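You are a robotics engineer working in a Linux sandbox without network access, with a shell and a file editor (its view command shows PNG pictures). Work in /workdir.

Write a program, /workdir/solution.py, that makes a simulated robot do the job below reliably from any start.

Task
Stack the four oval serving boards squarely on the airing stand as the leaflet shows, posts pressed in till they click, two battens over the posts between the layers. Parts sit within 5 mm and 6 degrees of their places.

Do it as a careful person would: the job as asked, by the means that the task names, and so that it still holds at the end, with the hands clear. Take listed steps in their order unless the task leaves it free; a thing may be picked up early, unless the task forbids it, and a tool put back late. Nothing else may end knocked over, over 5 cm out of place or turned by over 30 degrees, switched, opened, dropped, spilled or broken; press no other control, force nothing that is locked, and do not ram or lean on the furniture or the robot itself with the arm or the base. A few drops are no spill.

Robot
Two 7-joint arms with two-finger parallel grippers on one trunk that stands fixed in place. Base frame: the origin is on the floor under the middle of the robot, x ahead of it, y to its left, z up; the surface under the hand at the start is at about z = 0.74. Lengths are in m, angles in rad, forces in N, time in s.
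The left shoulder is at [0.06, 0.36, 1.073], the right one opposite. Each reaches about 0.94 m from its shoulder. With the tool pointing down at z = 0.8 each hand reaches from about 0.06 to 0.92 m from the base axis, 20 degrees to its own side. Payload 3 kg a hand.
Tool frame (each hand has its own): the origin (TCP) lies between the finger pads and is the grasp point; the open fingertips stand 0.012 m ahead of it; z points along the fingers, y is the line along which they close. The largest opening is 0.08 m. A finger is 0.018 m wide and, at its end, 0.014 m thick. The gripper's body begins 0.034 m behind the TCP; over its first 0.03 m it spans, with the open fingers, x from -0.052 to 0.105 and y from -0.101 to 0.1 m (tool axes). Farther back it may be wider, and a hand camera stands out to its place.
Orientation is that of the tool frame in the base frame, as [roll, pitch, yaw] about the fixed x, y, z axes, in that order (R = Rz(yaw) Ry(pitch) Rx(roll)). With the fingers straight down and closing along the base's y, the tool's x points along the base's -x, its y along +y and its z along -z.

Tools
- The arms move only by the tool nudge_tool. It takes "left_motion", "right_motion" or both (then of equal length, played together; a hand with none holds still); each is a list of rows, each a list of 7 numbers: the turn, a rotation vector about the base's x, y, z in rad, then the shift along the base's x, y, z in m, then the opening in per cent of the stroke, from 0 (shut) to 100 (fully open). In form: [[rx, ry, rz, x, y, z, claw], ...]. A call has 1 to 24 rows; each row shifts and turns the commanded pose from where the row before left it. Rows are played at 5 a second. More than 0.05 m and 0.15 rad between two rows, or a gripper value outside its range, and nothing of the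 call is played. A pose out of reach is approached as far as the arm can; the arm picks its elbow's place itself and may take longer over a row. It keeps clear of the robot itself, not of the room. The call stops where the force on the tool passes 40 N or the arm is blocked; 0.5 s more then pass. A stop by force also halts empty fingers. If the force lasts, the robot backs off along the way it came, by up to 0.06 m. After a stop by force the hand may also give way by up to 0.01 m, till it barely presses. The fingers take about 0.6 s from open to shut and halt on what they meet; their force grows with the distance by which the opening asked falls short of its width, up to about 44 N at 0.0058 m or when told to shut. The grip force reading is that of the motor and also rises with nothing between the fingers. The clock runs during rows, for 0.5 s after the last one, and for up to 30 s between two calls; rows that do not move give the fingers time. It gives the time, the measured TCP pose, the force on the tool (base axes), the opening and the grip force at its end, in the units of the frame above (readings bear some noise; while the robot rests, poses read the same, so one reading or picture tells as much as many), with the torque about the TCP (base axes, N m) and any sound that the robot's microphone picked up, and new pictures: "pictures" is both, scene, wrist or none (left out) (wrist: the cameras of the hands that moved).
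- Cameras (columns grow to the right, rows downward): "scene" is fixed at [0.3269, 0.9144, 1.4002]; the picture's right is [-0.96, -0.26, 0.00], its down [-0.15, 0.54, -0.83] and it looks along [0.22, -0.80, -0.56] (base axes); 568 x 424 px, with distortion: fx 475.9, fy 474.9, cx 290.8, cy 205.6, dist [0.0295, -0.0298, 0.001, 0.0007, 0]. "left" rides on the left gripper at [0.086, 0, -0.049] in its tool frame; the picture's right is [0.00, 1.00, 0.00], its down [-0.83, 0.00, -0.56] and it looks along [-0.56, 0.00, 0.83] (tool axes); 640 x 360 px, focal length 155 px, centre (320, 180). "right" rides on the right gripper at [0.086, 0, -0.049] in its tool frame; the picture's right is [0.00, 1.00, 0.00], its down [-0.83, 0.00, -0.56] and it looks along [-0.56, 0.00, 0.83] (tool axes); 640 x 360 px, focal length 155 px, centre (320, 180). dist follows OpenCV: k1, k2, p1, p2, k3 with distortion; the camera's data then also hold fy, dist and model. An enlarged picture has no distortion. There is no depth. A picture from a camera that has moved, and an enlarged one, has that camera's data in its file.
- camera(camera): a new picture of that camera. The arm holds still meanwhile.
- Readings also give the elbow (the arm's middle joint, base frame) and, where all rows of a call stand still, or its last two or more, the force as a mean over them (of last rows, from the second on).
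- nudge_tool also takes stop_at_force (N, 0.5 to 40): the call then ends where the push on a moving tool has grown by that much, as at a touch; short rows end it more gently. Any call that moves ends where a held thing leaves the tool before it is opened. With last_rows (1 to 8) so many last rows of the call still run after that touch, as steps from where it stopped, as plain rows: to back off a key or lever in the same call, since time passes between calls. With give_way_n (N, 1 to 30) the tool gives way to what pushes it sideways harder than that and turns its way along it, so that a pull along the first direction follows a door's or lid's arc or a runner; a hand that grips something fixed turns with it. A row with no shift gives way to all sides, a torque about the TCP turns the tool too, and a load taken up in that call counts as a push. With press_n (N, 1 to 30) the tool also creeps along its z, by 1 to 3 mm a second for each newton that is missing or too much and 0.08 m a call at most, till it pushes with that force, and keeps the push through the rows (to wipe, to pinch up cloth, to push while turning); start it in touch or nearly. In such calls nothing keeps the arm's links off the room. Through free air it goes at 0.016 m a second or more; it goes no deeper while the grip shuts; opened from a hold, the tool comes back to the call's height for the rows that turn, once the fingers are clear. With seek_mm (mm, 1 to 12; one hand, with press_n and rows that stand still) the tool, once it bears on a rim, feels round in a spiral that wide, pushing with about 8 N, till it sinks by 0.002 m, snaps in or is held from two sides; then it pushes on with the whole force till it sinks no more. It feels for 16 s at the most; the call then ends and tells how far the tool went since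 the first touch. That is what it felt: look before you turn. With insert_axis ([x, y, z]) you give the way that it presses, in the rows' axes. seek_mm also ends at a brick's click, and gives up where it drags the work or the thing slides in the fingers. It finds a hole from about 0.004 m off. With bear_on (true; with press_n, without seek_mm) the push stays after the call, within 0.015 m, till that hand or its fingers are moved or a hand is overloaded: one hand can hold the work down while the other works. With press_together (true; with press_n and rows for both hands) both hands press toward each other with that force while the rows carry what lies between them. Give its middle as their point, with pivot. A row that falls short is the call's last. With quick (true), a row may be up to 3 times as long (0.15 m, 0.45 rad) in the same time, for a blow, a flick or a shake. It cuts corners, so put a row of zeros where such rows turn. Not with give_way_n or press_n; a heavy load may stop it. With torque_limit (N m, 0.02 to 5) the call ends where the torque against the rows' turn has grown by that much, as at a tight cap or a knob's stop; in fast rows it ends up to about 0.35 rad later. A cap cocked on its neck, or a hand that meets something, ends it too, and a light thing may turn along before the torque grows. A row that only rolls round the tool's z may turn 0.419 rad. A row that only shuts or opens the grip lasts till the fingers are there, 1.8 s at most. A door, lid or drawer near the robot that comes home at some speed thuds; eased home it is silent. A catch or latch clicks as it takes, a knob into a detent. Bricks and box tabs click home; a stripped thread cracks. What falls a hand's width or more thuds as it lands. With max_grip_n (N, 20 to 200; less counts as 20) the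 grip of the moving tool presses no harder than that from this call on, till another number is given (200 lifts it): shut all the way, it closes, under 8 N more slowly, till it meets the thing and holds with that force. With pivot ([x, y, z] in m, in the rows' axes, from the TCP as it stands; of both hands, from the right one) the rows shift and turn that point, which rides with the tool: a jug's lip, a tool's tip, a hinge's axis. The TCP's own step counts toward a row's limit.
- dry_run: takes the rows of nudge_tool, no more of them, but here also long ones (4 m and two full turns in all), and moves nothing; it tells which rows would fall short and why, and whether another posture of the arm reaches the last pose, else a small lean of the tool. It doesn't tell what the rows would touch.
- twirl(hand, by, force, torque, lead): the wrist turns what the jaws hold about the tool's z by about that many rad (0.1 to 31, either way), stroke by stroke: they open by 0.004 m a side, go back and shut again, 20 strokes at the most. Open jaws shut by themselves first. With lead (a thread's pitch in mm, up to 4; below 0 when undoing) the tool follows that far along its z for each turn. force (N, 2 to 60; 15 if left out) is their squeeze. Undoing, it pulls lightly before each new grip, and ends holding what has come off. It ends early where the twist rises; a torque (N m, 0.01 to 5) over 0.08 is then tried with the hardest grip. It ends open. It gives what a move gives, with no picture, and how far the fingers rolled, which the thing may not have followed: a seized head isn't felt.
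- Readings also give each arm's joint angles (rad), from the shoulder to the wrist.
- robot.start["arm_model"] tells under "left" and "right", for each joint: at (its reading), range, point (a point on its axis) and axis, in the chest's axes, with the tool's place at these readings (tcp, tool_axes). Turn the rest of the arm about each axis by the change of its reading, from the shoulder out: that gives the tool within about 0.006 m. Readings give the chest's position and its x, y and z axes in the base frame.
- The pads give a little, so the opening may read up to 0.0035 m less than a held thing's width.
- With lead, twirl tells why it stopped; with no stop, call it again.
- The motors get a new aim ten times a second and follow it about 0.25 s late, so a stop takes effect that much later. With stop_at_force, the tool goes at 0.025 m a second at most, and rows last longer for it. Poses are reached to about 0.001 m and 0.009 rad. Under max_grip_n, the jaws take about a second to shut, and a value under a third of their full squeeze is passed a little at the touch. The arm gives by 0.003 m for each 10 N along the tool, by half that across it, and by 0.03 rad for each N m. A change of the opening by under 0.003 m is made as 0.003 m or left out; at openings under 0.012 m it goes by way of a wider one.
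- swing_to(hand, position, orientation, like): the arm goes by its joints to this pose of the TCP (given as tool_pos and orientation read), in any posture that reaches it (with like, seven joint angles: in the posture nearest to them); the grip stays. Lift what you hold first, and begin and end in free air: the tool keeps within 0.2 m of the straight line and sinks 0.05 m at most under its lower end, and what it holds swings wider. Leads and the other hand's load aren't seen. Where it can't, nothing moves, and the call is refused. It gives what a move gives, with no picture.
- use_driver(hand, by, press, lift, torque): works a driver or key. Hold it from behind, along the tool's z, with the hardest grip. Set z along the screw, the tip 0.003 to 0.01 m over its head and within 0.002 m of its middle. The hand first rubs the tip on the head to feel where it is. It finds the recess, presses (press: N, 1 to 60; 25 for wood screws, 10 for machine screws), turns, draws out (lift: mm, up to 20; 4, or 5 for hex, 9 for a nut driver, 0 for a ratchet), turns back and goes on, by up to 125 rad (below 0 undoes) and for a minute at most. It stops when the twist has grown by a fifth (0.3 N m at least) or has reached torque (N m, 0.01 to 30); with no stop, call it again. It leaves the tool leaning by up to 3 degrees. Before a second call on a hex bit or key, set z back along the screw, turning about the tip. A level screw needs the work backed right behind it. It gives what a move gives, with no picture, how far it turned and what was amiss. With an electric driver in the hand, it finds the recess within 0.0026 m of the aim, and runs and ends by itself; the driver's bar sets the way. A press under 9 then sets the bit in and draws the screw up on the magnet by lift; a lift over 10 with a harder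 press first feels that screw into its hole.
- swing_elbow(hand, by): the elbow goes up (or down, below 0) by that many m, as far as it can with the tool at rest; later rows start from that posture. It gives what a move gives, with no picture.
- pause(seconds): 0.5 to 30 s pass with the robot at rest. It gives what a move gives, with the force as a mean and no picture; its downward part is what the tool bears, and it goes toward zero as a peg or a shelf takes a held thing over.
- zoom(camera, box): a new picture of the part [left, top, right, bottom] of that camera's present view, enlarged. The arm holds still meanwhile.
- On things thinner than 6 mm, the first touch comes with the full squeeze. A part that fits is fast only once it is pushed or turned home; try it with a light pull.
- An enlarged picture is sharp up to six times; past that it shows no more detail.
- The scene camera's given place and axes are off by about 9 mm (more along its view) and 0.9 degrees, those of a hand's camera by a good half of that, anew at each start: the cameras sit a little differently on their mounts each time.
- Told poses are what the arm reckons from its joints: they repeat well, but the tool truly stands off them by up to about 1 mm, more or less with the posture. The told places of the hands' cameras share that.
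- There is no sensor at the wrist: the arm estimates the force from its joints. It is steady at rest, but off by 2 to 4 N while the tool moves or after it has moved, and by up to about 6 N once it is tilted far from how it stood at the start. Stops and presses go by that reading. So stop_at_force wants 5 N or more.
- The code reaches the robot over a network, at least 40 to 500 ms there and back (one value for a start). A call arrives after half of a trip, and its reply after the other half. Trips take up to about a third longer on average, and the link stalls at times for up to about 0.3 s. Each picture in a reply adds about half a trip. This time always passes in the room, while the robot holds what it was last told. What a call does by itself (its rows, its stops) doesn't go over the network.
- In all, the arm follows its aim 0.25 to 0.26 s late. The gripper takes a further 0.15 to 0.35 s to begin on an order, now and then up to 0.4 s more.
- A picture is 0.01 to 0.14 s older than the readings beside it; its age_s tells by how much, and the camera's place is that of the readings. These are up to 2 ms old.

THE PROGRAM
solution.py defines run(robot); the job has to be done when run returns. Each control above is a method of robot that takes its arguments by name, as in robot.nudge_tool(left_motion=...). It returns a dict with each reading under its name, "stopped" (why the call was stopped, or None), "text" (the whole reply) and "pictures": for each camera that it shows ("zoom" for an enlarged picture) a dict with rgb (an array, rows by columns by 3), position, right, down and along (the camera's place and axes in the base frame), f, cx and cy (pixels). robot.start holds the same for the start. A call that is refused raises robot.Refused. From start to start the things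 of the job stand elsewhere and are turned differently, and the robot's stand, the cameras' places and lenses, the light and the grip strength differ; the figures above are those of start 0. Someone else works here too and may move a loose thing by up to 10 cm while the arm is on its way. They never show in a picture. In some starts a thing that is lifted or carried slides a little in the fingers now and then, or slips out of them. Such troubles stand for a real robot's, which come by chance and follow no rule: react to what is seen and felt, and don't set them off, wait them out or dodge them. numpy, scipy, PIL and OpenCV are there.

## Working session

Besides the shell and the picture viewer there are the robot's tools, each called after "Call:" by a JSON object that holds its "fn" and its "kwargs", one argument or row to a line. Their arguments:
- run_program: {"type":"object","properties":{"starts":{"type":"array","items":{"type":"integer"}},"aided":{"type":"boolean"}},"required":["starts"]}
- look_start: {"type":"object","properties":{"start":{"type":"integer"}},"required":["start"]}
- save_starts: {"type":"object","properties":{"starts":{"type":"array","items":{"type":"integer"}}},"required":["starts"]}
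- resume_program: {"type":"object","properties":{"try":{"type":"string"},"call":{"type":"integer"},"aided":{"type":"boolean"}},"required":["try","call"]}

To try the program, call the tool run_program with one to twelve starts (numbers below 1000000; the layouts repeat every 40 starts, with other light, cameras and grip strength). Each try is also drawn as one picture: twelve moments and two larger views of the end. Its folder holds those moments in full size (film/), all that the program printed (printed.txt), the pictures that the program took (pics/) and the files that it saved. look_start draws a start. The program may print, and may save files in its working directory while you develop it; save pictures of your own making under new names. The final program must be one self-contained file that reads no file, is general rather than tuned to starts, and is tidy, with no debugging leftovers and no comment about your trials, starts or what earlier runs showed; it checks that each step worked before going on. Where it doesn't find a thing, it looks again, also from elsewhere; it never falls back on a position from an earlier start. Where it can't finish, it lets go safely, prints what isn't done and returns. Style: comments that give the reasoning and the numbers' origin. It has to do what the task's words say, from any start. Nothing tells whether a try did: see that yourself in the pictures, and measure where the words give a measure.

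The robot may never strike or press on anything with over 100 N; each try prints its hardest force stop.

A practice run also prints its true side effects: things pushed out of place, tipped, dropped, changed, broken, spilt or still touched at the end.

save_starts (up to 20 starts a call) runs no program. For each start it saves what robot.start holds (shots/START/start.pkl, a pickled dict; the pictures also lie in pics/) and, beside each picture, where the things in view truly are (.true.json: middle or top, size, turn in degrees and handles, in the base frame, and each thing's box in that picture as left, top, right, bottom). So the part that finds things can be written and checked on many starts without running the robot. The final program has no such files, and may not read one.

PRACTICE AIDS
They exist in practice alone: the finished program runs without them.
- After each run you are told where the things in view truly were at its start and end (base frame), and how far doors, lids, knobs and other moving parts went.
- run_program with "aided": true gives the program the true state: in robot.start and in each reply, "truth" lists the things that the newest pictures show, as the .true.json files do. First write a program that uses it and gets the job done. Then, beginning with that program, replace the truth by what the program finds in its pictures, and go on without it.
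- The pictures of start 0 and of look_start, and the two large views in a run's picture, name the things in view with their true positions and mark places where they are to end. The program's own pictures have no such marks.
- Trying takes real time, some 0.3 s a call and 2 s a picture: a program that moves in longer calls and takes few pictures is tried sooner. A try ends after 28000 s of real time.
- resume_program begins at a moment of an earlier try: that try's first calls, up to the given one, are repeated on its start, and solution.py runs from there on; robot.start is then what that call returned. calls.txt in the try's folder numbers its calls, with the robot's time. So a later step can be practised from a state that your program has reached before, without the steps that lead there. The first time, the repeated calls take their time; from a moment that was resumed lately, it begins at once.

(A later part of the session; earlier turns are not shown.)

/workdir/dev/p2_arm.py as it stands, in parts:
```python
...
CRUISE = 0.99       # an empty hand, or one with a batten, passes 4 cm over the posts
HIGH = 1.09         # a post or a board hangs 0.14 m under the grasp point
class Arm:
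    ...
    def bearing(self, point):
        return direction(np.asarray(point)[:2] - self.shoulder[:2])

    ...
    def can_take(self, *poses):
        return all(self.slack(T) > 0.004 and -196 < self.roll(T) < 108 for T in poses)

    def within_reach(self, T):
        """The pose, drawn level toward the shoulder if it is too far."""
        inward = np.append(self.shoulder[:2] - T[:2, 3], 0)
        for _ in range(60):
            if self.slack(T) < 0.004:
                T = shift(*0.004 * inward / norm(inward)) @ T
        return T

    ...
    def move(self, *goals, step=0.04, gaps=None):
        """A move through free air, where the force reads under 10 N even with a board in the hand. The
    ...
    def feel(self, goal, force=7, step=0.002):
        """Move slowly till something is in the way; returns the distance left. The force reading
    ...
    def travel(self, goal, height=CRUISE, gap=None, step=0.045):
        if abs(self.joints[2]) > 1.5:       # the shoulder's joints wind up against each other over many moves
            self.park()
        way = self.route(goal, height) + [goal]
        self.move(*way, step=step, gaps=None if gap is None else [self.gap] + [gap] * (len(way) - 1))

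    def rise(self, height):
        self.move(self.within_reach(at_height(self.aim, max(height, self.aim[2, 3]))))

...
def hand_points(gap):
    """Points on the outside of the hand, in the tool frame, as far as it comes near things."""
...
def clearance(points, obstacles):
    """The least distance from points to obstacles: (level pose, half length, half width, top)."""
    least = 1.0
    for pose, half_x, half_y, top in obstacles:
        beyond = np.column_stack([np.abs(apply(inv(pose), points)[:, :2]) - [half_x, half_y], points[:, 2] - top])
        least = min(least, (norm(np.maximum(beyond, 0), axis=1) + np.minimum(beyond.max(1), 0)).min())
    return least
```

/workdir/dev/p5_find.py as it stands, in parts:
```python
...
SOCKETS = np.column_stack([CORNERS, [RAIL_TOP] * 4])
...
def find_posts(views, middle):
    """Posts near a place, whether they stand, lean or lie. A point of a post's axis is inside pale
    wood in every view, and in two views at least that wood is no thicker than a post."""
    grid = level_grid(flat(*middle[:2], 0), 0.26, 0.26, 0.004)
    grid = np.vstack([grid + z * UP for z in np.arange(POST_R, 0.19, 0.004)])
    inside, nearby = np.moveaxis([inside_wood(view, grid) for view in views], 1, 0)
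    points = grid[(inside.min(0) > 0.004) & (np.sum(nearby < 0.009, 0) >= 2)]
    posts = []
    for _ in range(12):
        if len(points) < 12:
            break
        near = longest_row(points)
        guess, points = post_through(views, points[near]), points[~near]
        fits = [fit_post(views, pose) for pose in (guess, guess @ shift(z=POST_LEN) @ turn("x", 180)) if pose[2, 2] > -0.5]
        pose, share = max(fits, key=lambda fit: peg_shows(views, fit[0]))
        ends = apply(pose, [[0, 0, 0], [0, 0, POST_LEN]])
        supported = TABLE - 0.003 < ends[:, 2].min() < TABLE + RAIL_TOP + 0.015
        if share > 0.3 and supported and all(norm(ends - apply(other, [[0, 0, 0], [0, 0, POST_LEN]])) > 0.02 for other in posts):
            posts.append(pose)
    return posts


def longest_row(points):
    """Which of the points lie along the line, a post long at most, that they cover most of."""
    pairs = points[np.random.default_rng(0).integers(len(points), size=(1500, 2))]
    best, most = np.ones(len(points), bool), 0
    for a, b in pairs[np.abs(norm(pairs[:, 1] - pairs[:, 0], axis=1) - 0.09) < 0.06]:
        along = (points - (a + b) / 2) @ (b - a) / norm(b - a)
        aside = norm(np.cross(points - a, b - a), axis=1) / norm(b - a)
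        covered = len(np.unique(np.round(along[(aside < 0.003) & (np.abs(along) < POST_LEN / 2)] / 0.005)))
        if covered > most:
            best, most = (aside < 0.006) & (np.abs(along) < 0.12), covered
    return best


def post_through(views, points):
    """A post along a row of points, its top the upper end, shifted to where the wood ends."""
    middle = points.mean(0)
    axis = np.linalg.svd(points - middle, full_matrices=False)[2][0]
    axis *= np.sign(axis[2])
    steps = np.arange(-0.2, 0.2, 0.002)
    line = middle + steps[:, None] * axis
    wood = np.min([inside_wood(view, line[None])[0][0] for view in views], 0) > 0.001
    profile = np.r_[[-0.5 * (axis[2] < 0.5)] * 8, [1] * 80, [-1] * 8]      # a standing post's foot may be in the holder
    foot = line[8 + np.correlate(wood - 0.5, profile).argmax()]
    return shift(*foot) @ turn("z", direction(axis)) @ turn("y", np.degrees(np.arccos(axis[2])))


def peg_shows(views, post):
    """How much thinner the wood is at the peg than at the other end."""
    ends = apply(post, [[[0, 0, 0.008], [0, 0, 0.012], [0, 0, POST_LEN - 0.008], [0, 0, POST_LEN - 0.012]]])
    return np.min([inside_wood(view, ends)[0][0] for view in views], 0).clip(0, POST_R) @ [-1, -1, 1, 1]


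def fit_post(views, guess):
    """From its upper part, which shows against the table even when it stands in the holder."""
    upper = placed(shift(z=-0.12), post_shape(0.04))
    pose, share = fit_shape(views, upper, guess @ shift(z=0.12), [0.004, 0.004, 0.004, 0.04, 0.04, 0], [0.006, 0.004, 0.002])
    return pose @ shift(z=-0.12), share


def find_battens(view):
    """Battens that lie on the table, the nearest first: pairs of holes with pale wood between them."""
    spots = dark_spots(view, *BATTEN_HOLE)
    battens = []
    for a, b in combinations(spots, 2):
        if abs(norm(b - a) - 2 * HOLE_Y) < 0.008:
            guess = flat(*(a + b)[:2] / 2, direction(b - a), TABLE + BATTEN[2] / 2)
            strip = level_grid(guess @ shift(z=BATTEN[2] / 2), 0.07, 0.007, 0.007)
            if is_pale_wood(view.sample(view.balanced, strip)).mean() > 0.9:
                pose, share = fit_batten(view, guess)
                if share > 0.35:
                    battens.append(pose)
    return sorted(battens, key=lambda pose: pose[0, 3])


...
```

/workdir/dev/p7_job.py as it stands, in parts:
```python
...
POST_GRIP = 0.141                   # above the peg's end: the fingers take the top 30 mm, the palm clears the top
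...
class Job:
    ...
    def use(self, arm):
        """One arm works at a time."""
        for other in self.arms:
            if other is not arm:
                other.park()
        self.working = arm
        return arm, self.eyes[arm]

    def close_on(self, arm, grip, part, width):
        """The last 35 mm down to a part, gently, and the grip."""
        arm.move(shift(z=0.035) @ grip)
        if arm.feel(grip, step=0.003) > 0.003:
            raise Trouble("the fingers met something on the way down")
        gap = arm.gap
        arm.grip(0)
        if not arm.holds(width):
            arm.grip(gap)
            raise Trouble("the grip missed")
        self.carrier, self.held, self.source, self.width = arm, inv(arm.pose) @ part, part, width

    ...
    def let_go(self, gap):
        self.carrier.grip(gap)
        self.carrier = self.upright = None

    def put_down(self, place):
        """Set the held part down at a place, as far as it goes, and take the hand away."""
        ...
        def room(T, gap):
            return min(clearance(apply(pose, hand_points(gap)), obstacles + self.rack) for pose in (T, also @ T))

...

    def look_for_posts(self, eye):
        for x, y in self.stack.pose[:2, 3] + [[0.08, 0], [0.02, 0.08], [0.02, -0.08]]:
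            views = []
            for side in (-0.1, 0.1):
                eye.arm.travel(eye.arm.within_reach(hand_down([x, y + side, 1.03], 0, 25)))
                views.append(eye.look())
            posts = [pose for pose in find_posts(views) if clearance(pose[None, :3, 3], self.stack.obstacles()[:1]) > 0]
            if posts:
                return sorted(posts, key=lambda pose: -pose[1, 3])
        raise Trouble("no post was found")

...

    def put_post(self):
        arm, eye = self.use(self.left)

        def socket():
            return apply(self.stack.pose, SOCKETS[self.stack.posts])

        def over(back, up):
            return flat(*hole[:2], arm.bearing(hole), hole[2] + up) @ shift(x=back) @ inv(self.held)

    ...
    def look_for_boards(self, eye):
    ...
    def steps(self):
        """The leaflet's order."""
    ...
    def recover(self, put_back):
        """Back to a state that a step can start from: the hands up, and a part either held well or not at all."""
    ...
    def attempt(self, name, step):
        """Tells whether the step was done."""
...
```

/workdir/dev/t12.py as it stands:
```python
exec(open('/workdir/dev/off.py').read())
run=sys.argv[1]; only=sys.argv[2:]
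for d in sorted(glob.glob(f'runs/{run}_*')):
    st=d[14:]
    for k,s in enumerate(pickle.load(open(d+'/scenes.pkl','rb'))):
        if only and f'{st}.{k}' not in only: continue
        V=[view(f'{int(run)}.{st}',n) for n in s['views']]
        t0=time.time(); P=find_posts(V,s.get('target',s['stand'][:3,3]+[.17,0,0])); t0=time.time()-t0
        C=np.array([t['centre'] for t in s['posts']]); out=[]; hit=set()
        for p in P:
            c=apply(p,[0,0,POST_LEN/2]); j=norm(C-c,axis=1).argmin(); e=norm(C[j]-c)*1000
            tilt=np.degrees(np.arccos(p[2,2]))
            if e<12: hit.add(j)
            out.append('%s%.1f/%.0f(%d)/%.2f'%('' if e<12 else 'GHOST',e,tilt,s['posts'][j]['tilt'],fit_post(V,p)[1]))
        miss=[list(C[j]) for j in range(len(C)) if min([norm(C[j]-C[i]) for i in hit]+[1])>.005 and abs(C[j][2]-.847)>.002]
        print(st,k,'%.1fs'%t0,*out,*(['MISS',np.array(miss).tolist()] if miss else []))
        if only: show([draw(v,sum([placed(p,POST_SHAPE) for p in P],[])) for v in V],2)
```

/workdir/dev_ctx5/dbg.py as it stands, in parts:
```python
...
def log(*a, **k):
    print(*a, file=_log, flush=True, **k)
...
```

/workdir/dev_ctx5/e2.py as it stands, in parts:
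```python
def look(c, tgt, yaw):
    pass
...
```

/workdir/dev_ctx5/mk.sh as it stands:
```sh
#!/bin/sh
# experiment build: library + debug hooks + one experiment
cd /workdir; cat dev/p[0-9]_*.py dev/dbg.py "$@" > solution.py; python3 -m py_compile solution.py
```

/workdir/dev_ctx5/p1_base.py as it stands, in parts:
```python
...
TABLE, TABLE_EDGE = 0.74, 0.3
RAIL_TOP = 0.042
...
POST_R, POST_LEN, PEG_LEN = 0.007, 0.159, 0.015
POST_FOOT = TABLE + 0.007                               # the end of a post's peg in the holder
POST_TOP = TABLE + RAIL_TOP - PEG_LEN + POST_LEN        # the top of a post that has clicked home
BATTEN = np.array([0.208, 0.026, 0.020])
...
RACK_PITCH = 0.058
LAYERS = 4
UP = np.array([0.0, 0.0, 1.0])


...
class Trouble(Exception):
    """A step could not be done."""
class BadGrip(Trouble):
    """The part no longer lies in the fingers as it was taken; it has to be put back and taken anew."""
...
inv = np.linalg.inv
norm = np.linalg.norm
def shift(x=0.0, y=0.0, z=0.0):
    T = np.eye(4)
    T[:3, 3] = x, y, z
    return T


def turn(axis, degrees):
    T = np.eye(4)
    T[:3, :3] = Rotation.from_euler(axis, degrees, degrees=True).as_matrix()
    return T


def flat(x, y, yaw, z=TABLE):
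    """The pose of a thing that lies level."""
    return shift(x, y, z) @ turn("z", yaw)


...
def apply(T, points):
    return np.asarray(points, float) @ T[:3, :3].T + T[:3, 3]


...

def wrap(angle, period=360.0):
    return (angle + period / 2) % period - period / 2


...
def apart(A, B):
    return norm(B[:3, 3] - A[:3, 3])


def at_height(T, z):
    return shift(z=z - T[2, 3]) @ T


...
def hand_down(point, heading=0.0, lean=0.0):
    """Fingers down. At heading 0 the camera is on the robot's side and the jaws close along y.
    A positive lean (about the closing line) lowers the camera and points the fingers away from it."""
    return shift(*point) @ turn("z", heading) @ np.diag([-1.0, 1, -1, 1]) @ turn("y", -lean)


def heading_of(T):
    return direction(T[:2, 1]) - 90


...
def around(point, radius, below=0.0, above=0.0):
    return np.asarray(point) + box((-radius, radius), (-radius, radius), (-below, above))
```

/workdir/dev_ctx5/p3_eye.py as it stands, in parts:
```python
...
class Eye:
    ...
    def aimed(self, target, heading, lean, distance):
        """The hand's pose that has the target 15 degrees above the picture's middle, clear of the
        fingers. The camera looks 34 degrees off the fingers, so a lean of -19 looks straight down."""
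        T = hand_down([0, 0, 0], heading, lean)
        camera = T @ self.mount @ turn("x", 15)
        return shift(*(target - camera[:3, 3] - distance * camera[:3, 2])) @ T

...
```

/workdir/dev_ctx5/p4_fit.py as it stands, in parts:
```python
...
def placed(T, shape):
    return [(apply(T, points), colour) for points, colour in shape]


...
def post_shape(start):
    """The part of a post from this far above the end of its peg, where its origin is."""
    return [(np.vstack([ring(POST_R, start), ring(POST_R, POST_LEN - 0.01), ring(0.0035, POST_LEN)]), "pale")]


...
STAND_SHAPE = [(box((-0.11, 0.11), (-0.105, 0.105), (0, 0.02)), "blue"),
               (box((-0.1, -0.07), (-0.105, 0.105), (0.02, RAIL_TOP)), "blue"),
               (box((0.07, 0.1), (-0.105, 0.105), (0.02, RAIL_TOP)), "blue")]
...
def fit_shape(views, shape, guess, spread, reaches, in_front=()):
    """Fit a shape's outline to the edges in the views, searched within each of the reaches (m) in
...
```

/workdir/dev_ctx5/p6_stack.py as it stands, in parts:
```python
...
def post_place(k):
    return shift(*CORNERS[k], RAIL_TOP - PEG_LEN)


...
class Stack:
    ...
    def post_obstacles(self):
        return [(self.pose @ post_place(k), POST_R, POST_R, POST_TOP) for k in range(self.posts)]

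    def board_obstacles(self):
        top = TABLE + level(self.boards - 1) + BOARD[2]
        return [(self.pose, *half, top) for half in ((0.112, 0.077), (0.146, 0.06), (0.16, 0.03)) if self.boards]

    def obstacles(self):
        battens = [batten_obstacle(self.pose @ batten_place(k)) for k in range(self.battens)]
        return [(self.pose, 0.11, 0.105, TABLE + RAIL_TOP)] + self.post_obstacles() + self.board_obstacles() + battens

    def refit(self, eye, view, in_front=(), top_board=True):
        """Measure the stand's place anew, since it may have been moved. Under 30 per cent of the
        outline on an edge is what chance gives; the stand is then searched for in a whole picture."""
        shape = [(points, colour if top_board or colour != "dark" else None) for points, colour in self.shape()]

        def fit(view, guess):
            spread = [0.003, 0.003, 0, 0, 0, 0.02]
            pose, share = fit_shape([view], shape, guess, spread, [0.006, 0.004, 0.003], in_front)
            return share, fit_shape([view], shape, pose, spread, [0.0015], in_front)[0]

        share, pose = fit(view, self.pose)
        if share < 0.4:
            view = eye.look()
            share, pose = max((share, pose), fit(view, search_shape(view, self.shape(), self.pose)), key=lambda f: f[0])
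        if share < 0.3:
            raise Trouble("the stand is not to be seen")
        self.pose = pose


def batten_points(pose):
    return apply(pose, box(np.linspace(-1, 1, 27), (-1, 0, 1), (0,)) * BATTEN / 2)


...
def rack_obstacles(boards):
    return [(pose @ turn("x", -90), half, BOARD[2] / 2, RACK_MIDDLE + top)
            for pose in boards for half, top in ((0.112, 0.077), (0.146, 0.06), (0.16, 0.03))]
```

View /tmp/a.png

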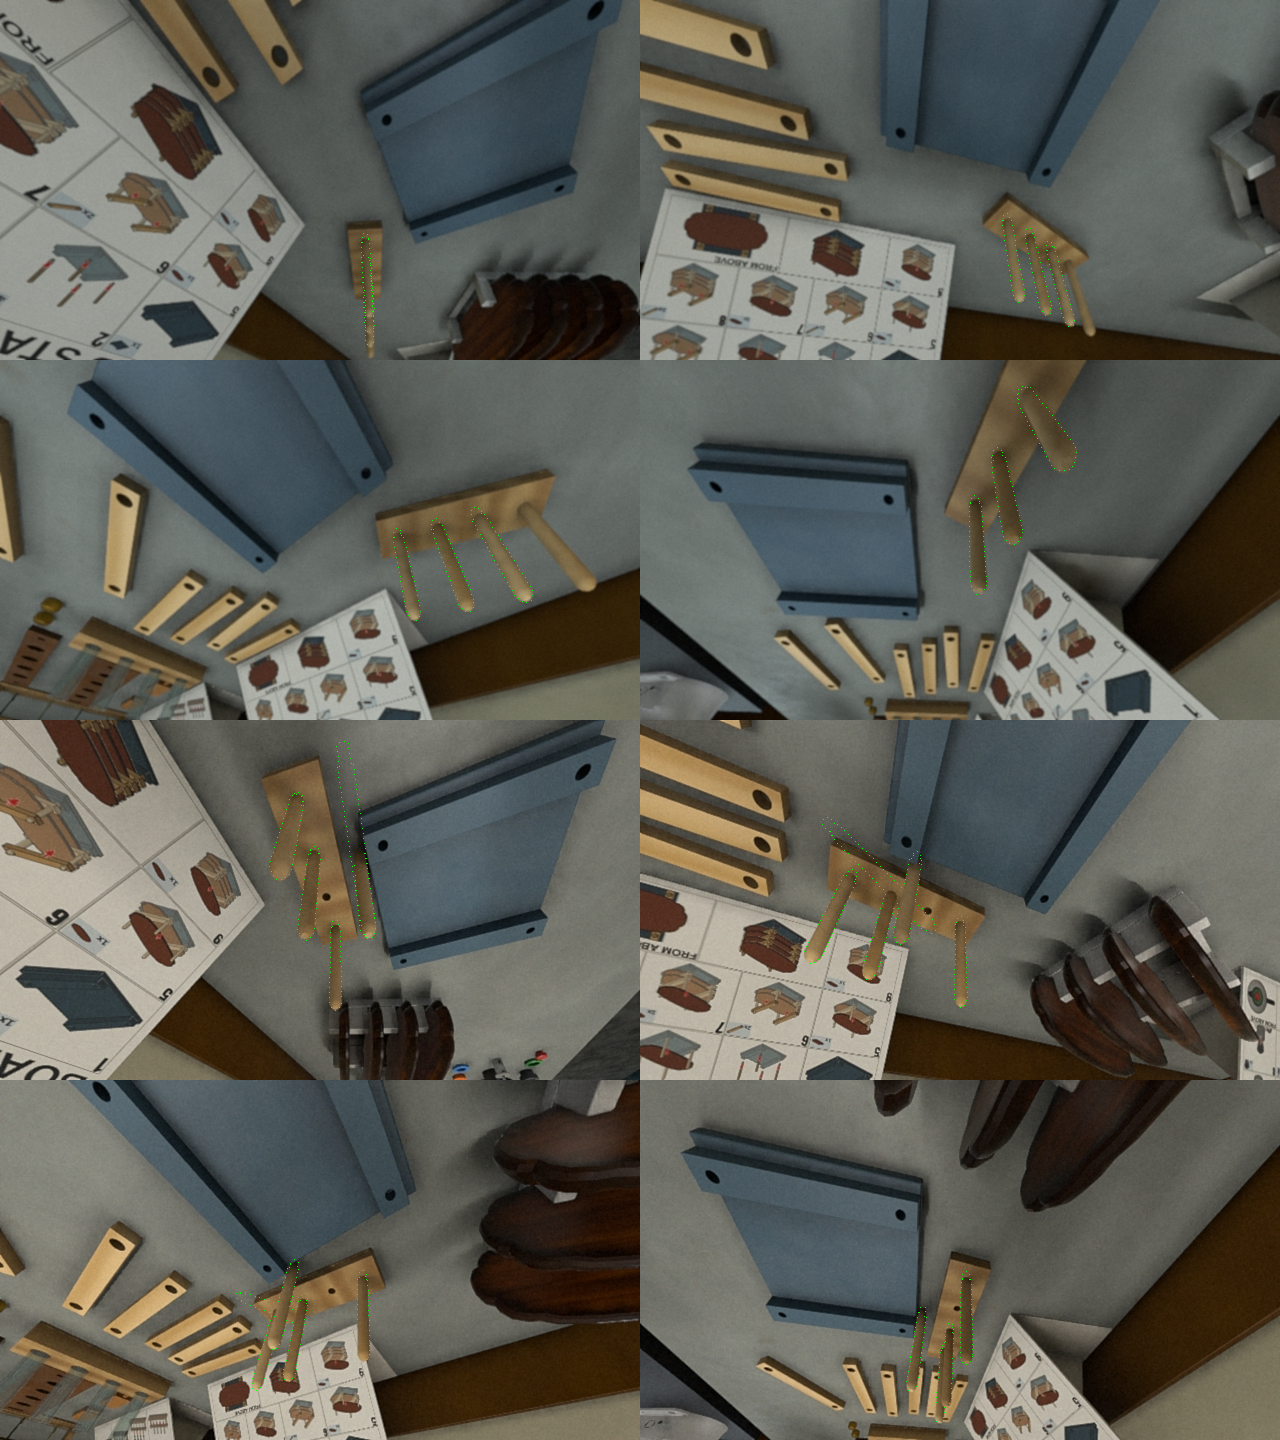

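```bash
cd /workdir; python3 - <<'E'
p='dev/p5_find.py'; s=open(p).read()
old=s[s.index("        fits = [fit_post(views, pose)"):s.index("def longest_row(")]
new='''        fits = [fit_post(views, pose, [0.004, 0.004, 0.004, 0.04, 0.04, 0])
                for pose in (guess, guess @ shift(z=POST_LEN) @ turn("x", 180)) if pose[2, 2] > -0.5]
        pose, share = max(fits, key=lambda fit: peg_shows(views, fit[0]))
        axis = post_axis(pose)
        supported = TABLE - 0.004 < axis[:, 2].min() < TABLE + RAIL_TOP + 0.015
        if share > 0.44 and supported and all(norm(axis - post_axis(other), axis=1).max() > 0.015 for other in posts):
            posts.append(flat(*axis[-1, :2], 0, axis[0, 2]) if tilt(pose) < 1.5 else pose)      # the fit is good to a degree
    return posts


def post_axis(post):
    return apply(post, np.outer(np.linspace(0, POST_LEN, 11), UP))


'''
s=s.replace(old,new)
old=s[s.index("def fit_post(views, guess):"):s.index("def find_battens(view):")]
new='''def fit_post(views, guess, spread):
    """From its upper part, which shows against the table even when it stands in the holder."""
    pose, share = fit_shape(views, placed(shift(z=-0.12), post_shape(0.04)), guess @ shift(z=0.12), spread, [0.006, 0.004, 0.002])
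    return pose @ shift(z=-0.12), share


'''
s=s.replace(old,new)
s=s.replace('''turn("y", np.degrees(np.arccos(axis[2])))''','''turn("y", np.degrees(np.arccos(axis[2])))''')
open(p,'w').write(s)

p='dev/p1_base.py'; s=open(p).read()
s=s.replace('''def wrap(angle''','''def tilt(T):
    return np.degrees(np.arccos(np.clip(T[2, 2], -1, 1)))


def wrap(angle''')
s=s.replace('''POST_FOOT = TABLE + 0.007                               # the end of a post's peg in the holder
''','')
open(p,'w').write(s)

p='dev/p6_stack.py'; s=open(p).read()
s=s.replace('''def batten_points(pose):''','''def loose_post_obstacles(posts):
    """Standing or leaning posts, with 4 mm to spare; a lying one would only roll aside."""
    return [(shift(*point), POST_R + 0.004, POST_R + 0.004, point[2] + 0.004)
            for pose in posts if tilt(pose) < FALLEN for point in post_axis(pose)]


def batten_points(pose):''')
old=s[s.index("        return [(self.pose, 0.11, 0.105, TABLE + RAIL_TOP)]"):s.index("    def refit(")]
new='''        stand = [(self.pose @ shift(*points.mean(0)), *np.ptp(points, axis=0)[:2] / 2, TABLE + points[:, 2].max())
                 for points, _ in STAND_SHAPE]
        return stand + self.post_obstacles() + self.board_obstacles() + battens

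'''
s=s.replace(old,new)
open(p,'w').write(s)

p='dev/p1_base.py'; s=open(p).read()
s=s.replace('''LAYERS = 4
''','''LAYERS = 4
FALLEN = 40                                             # degrees; a post cannot lean further in the holder
''')
open(p,'w').write(s)

p='dev/p7_job.py'; s=open(p).read()
old=s[s.index("    def look_for_posts(self, eye):"):s.index("    def put_post(self):")]
new='''    def posts_near(self, eye, target, lean):
        """The loose posts there, those that lean most first: they may rest against the others."""
        views = []
        for heading in (50, 17, -17, -50):
            eye.arm.travel(eye.arm.within_reach(eye.aimed(target, heading, lean, 0.34)))
            views.append(eye.look(around(target, 0.17, 0.07, 0.1)))
        fixed = [self.stack.pose @ post_place(k) for k in range(self.stack.posts)]
        return sorted((pose for pose in find_posts(views, target) if all(apart(pose, other) > 0.015 for other in fixed)),
                      key=lambda pose: (-tilt(pose), -pose[1, 3]))

    def look_for_posts(self, eye):
        """Behind the stand first, then all round it, and more steeply for a post that lies behind something."""
        for x, y, lean in ((0.18, 0.03, 20), (0.18, 0.15, 20), (0.18, -0.08, 20), (0.13, 0.15, -5), (0.13, -0.08, -5),
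                           (-0.08, 0.15, -5), (-0.08, -0.1, -5)):
            posts = self.posts_near(eye, apply(self.stack.pose, [0, 0, 0.07]) + [x, y, 0], lean)
            if posts and tilt(posts[0]) > FALLEN:
                self.rack = self.rack or rack_obstacles(self.look_for_boards(eye))
                posts = self.posts_near(eye, post_axis(posts[0])[5] + 0.04 * UP, 0) or posts
            if posts:
                return posts
        raise Trouble("no post was found")

    def post_grips(self, arm, post, others, leans, places=(POST_GRIP,)):
        """Grips with room round the hand, the best first, as (turn about the post's axis, hand in the frame
        so turned). The fingertips can take a lying post up to 11 mm above its axis."""
        obstacles = self.stack.obstacles() + self.rack + loose_post_obstacles(others) + [(np.eye(4), 2, 2, TABLE)]
        turns = sorted(range(0, 360, 15), key=lambda by: abs(wrap(heading_of(post @ turn("z", by)) - arm.bearing(post[:3, 3]))))
        for raised, lean, along, by in product((0, 0.004, 0.008, 0.011), leans, places, turns):
            frame = post @ turn("z", by)
            grip = shift(z=raised) @ frame @ hand_down([0, 0, along], 0, lean)
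            if (tilt(grip) > 125 and arm.can_take(grip, shift(z=0.06) @ grip)
                    and min(clearance(apply(shift(z=z) @ grip, hand_points(0.03)), obstacles) for z in (0, 0.03)) > 0.001):
                yield by, inv(frame) @ grip

    def take_post(self):
        """With the most upright grip that also reaches the socket; beyond 50 degrees the camera loses sight of the peg."""
        arm, eye = self.use(self.left)
        posts = self.expected or self.look_for_posts(eye)
        socket = self.stack.pose @ post_place(self.stack.posts)
        socket = flat(*socket[:2, 3], arm.bearing(socket[:3, 3]), socket[2, 3] + 0.05)
        for k, post in enumerate(posts):
            self.expected = posts[:k] + posts[k + 1:]
            for by, local in self.post_grips(arm, post, self.expected, (15, 25, 35, 50)):
                if arm.can_take(socket @ local):
                    return self.lift_post(arm, post @ turn("z", by), local)
        if tilt(posts[0]) > FALLEN:
            self.lay_post_in_front(arm, posts[0], posts[1:])
        raise Trouble("no post could be taken where it was")

    def lay_post_in_front(self, arm, post, others):
        """A fallen post is taken any way it can be, and laid along the table's edge, where there is room."""
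        for by, local in self.post_grips(arm, post, others, (90, 75, 105, 60, 120), (0.08, 0.11, 0.05, 0.14, 0.025)):
            for way in (90, -90):
                spot = (flat(TABLE_EDGE + 0.05, self.stack.pose[1, 3], way, TABLE + POST_R)
                        @ turn("y", 90) @ shift(z=-POST_LEN / 2) @ turn("z", by))
                if by % 180 == 0 and arm.can_take(spot @ local):
                    self.lift_post(arm, post @ turn("z", by), local)
                    return self.put_down(spot)

    def lift_post(self, arm, post, local):
        closing = (post @ local)[:3, 1]
        way = UP - closing * closing[2]         # down between the open fingers, however the post leans
        above = shift(*0.06 * way) @ post @ local
        arm.travel(at_height(above, max(above[2, 3], CRUISE - 0.05)), gap=0.03)
        if arm.feel(above, step=0.005) > 0.003:
            raise Trouble("the hand met something above a post")
        post, share = fit_post([self.eyes[arm].look(post_axis(post)[:, None] + around([0, 0, 0], 0.025))], post,
                               [0.005, 0.005, 0, 0, 0, 0])
        if share < 0.4:
            raise Trouble("a post is no longer where it was")
        self.close_on(arm, post @ local, post, 2 * POST_R, way)
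        # The jaws close further once a post has slid to its tapered top; its peg is then still in the holder.
        full = arm.opening
        arm.move(shift(*0.026 * way) @ arm.aim, step=0.01)
        if arm.opening < full - 0.0007:
            raise BadGrip("a post has slid in the fingers")

'''
s=s.replace(old,new)
s=s.replace('''    def close_on(self, arm, grip, part, width):
        """The last 35 mm down to a part, gently, and the grip."""
        arm.move(shift(z=0.035) @ grip)''','''    def close_on(self, arm, grip, part, width, way=UP):
        """The last 35 mm down to a part, gently, and the grip."""
        arm.move(shift(*0.035 * way) @ grip)''')
open(p,'w').write(s)
E
grep -n POST_FOOT dev/p[0-9]*.py; sed -i 's/fit_post(V,p)\[1\]/fit_post(V,p,[.002,.002,0,0,0,0])[1]/' dev/t12.py; python3 dev/t12.py 023 | grep -E "GHOST|MISS"
cat > dev/e23.py <<'E'
# drops posts on purpose, then lets the real steps recover; posts only
def run(robot):
    job=Job(robot)
    arm=job.left
    rng=np.random.default_rng(int(abs(arm.readings['right_tool_pos'][0])*1e4)+SEED)
    drops=[2]
    put=job.put_post
    def put_post():
        if drops[0] and job.stack.posts>=first:
            drops[0]-=1
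            arm.move(arm.within_reach(at_height(arm.aim,rng.uniform(1.0,1.09))))
            if rng.random()<.6:
                arm.rise(HIGH); hole=apply(job.stack.pose,SOCKETS[job.stack.posts])
                arm.move(shift(*(hole-arm.aim[:3,3])[:2]*rng.uniform(.1,.8))@arm.aim)
            else: arm.move(arm.within_reach(shift(*rng.uniform(-.004,.004,2))@arm.aim))
            log('DROP'); job.let_go(.03); raise Trouble('dropped on purpose')
        put()
    first=rng.integers(0,4)
    job.put_post=put_post
    for name,step in job.steps():
        if name.startswith('finding the bat'): break
        if not job.attempt(name,step): print('FAILED',name); break
    job.attempt("clearing the hands", lambda: job.recover(put_back=True))
    _pk.dump(_fits, open('fits.pkl', 'wb'))
SEED=0
E
sh dev/mk.sh dev/e23.py
```

```text
Traceback (most recent call last):
  File "/workdir/dev/t12.py", line 8, in <module>
    t0=time.time(); P=find_posts(V,s.get('target',s['stand'][:3,3]+[.17,0,0])); t0=time.time()-t0
                      ~~~~~~~~~~^^^^^^^^^^^^^^^^^^^^^^^^^^^^^^^^^^^^^^^^^^^^^^
  File "/workdir/dev/p5_find.py", line 110, in find_posts
    posts.append(flat(*axis[-1, :2], 0, axis[0, 2]) if tilt(pose) < 1.5 else pose)      # the fit is good to a degree
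                                                       ~~~~^^^^^^
TypeError: 'numpy.float64' object is not callable
```

```bash
cd /workdir; sed -i 's/tilt=np.degrees/tl=np.degrees/; s/,e,tilt,/,e,tl,/' dev/t12.py; python3 dev/t12.py 023 | grep -E "GHOST|MISS"
```

```text
17 0 0.9s 1.9/0(0)/0.65 2.2/0(0)/0.62 2.5/0(0)/0.64 MISS [[0.803, 0.322, 0.826]]
17 1 0.7s 1.2/9(9)/0.72 2.0/0(0)/0.63 MISS [[0.803, 0.325, 0.826]]
17 2 0.9s 1.9/10(10)/0.76 2.7/0(0)/0.62 MISS [[0.803, 0.326, 0.827]]
17 3 0.6s 1.7/0(0)/0.60 1.8/15(15)/0.72 MISS [[0.806, 0.32, 0.827]]
23 3 0.9s 2.3/0(0)/0.70 GHOST18.7/87(90)/0.84 1.1/0(0)/0.67 MISS [[0.725, 0.332, 0.747]]
28 0 0.9s 1.1/0(0)/0.79 1.5/0(0)/0.71 1.6/0(0)/0.71 MISS [[0.856, 0.363, 0.826]]
```

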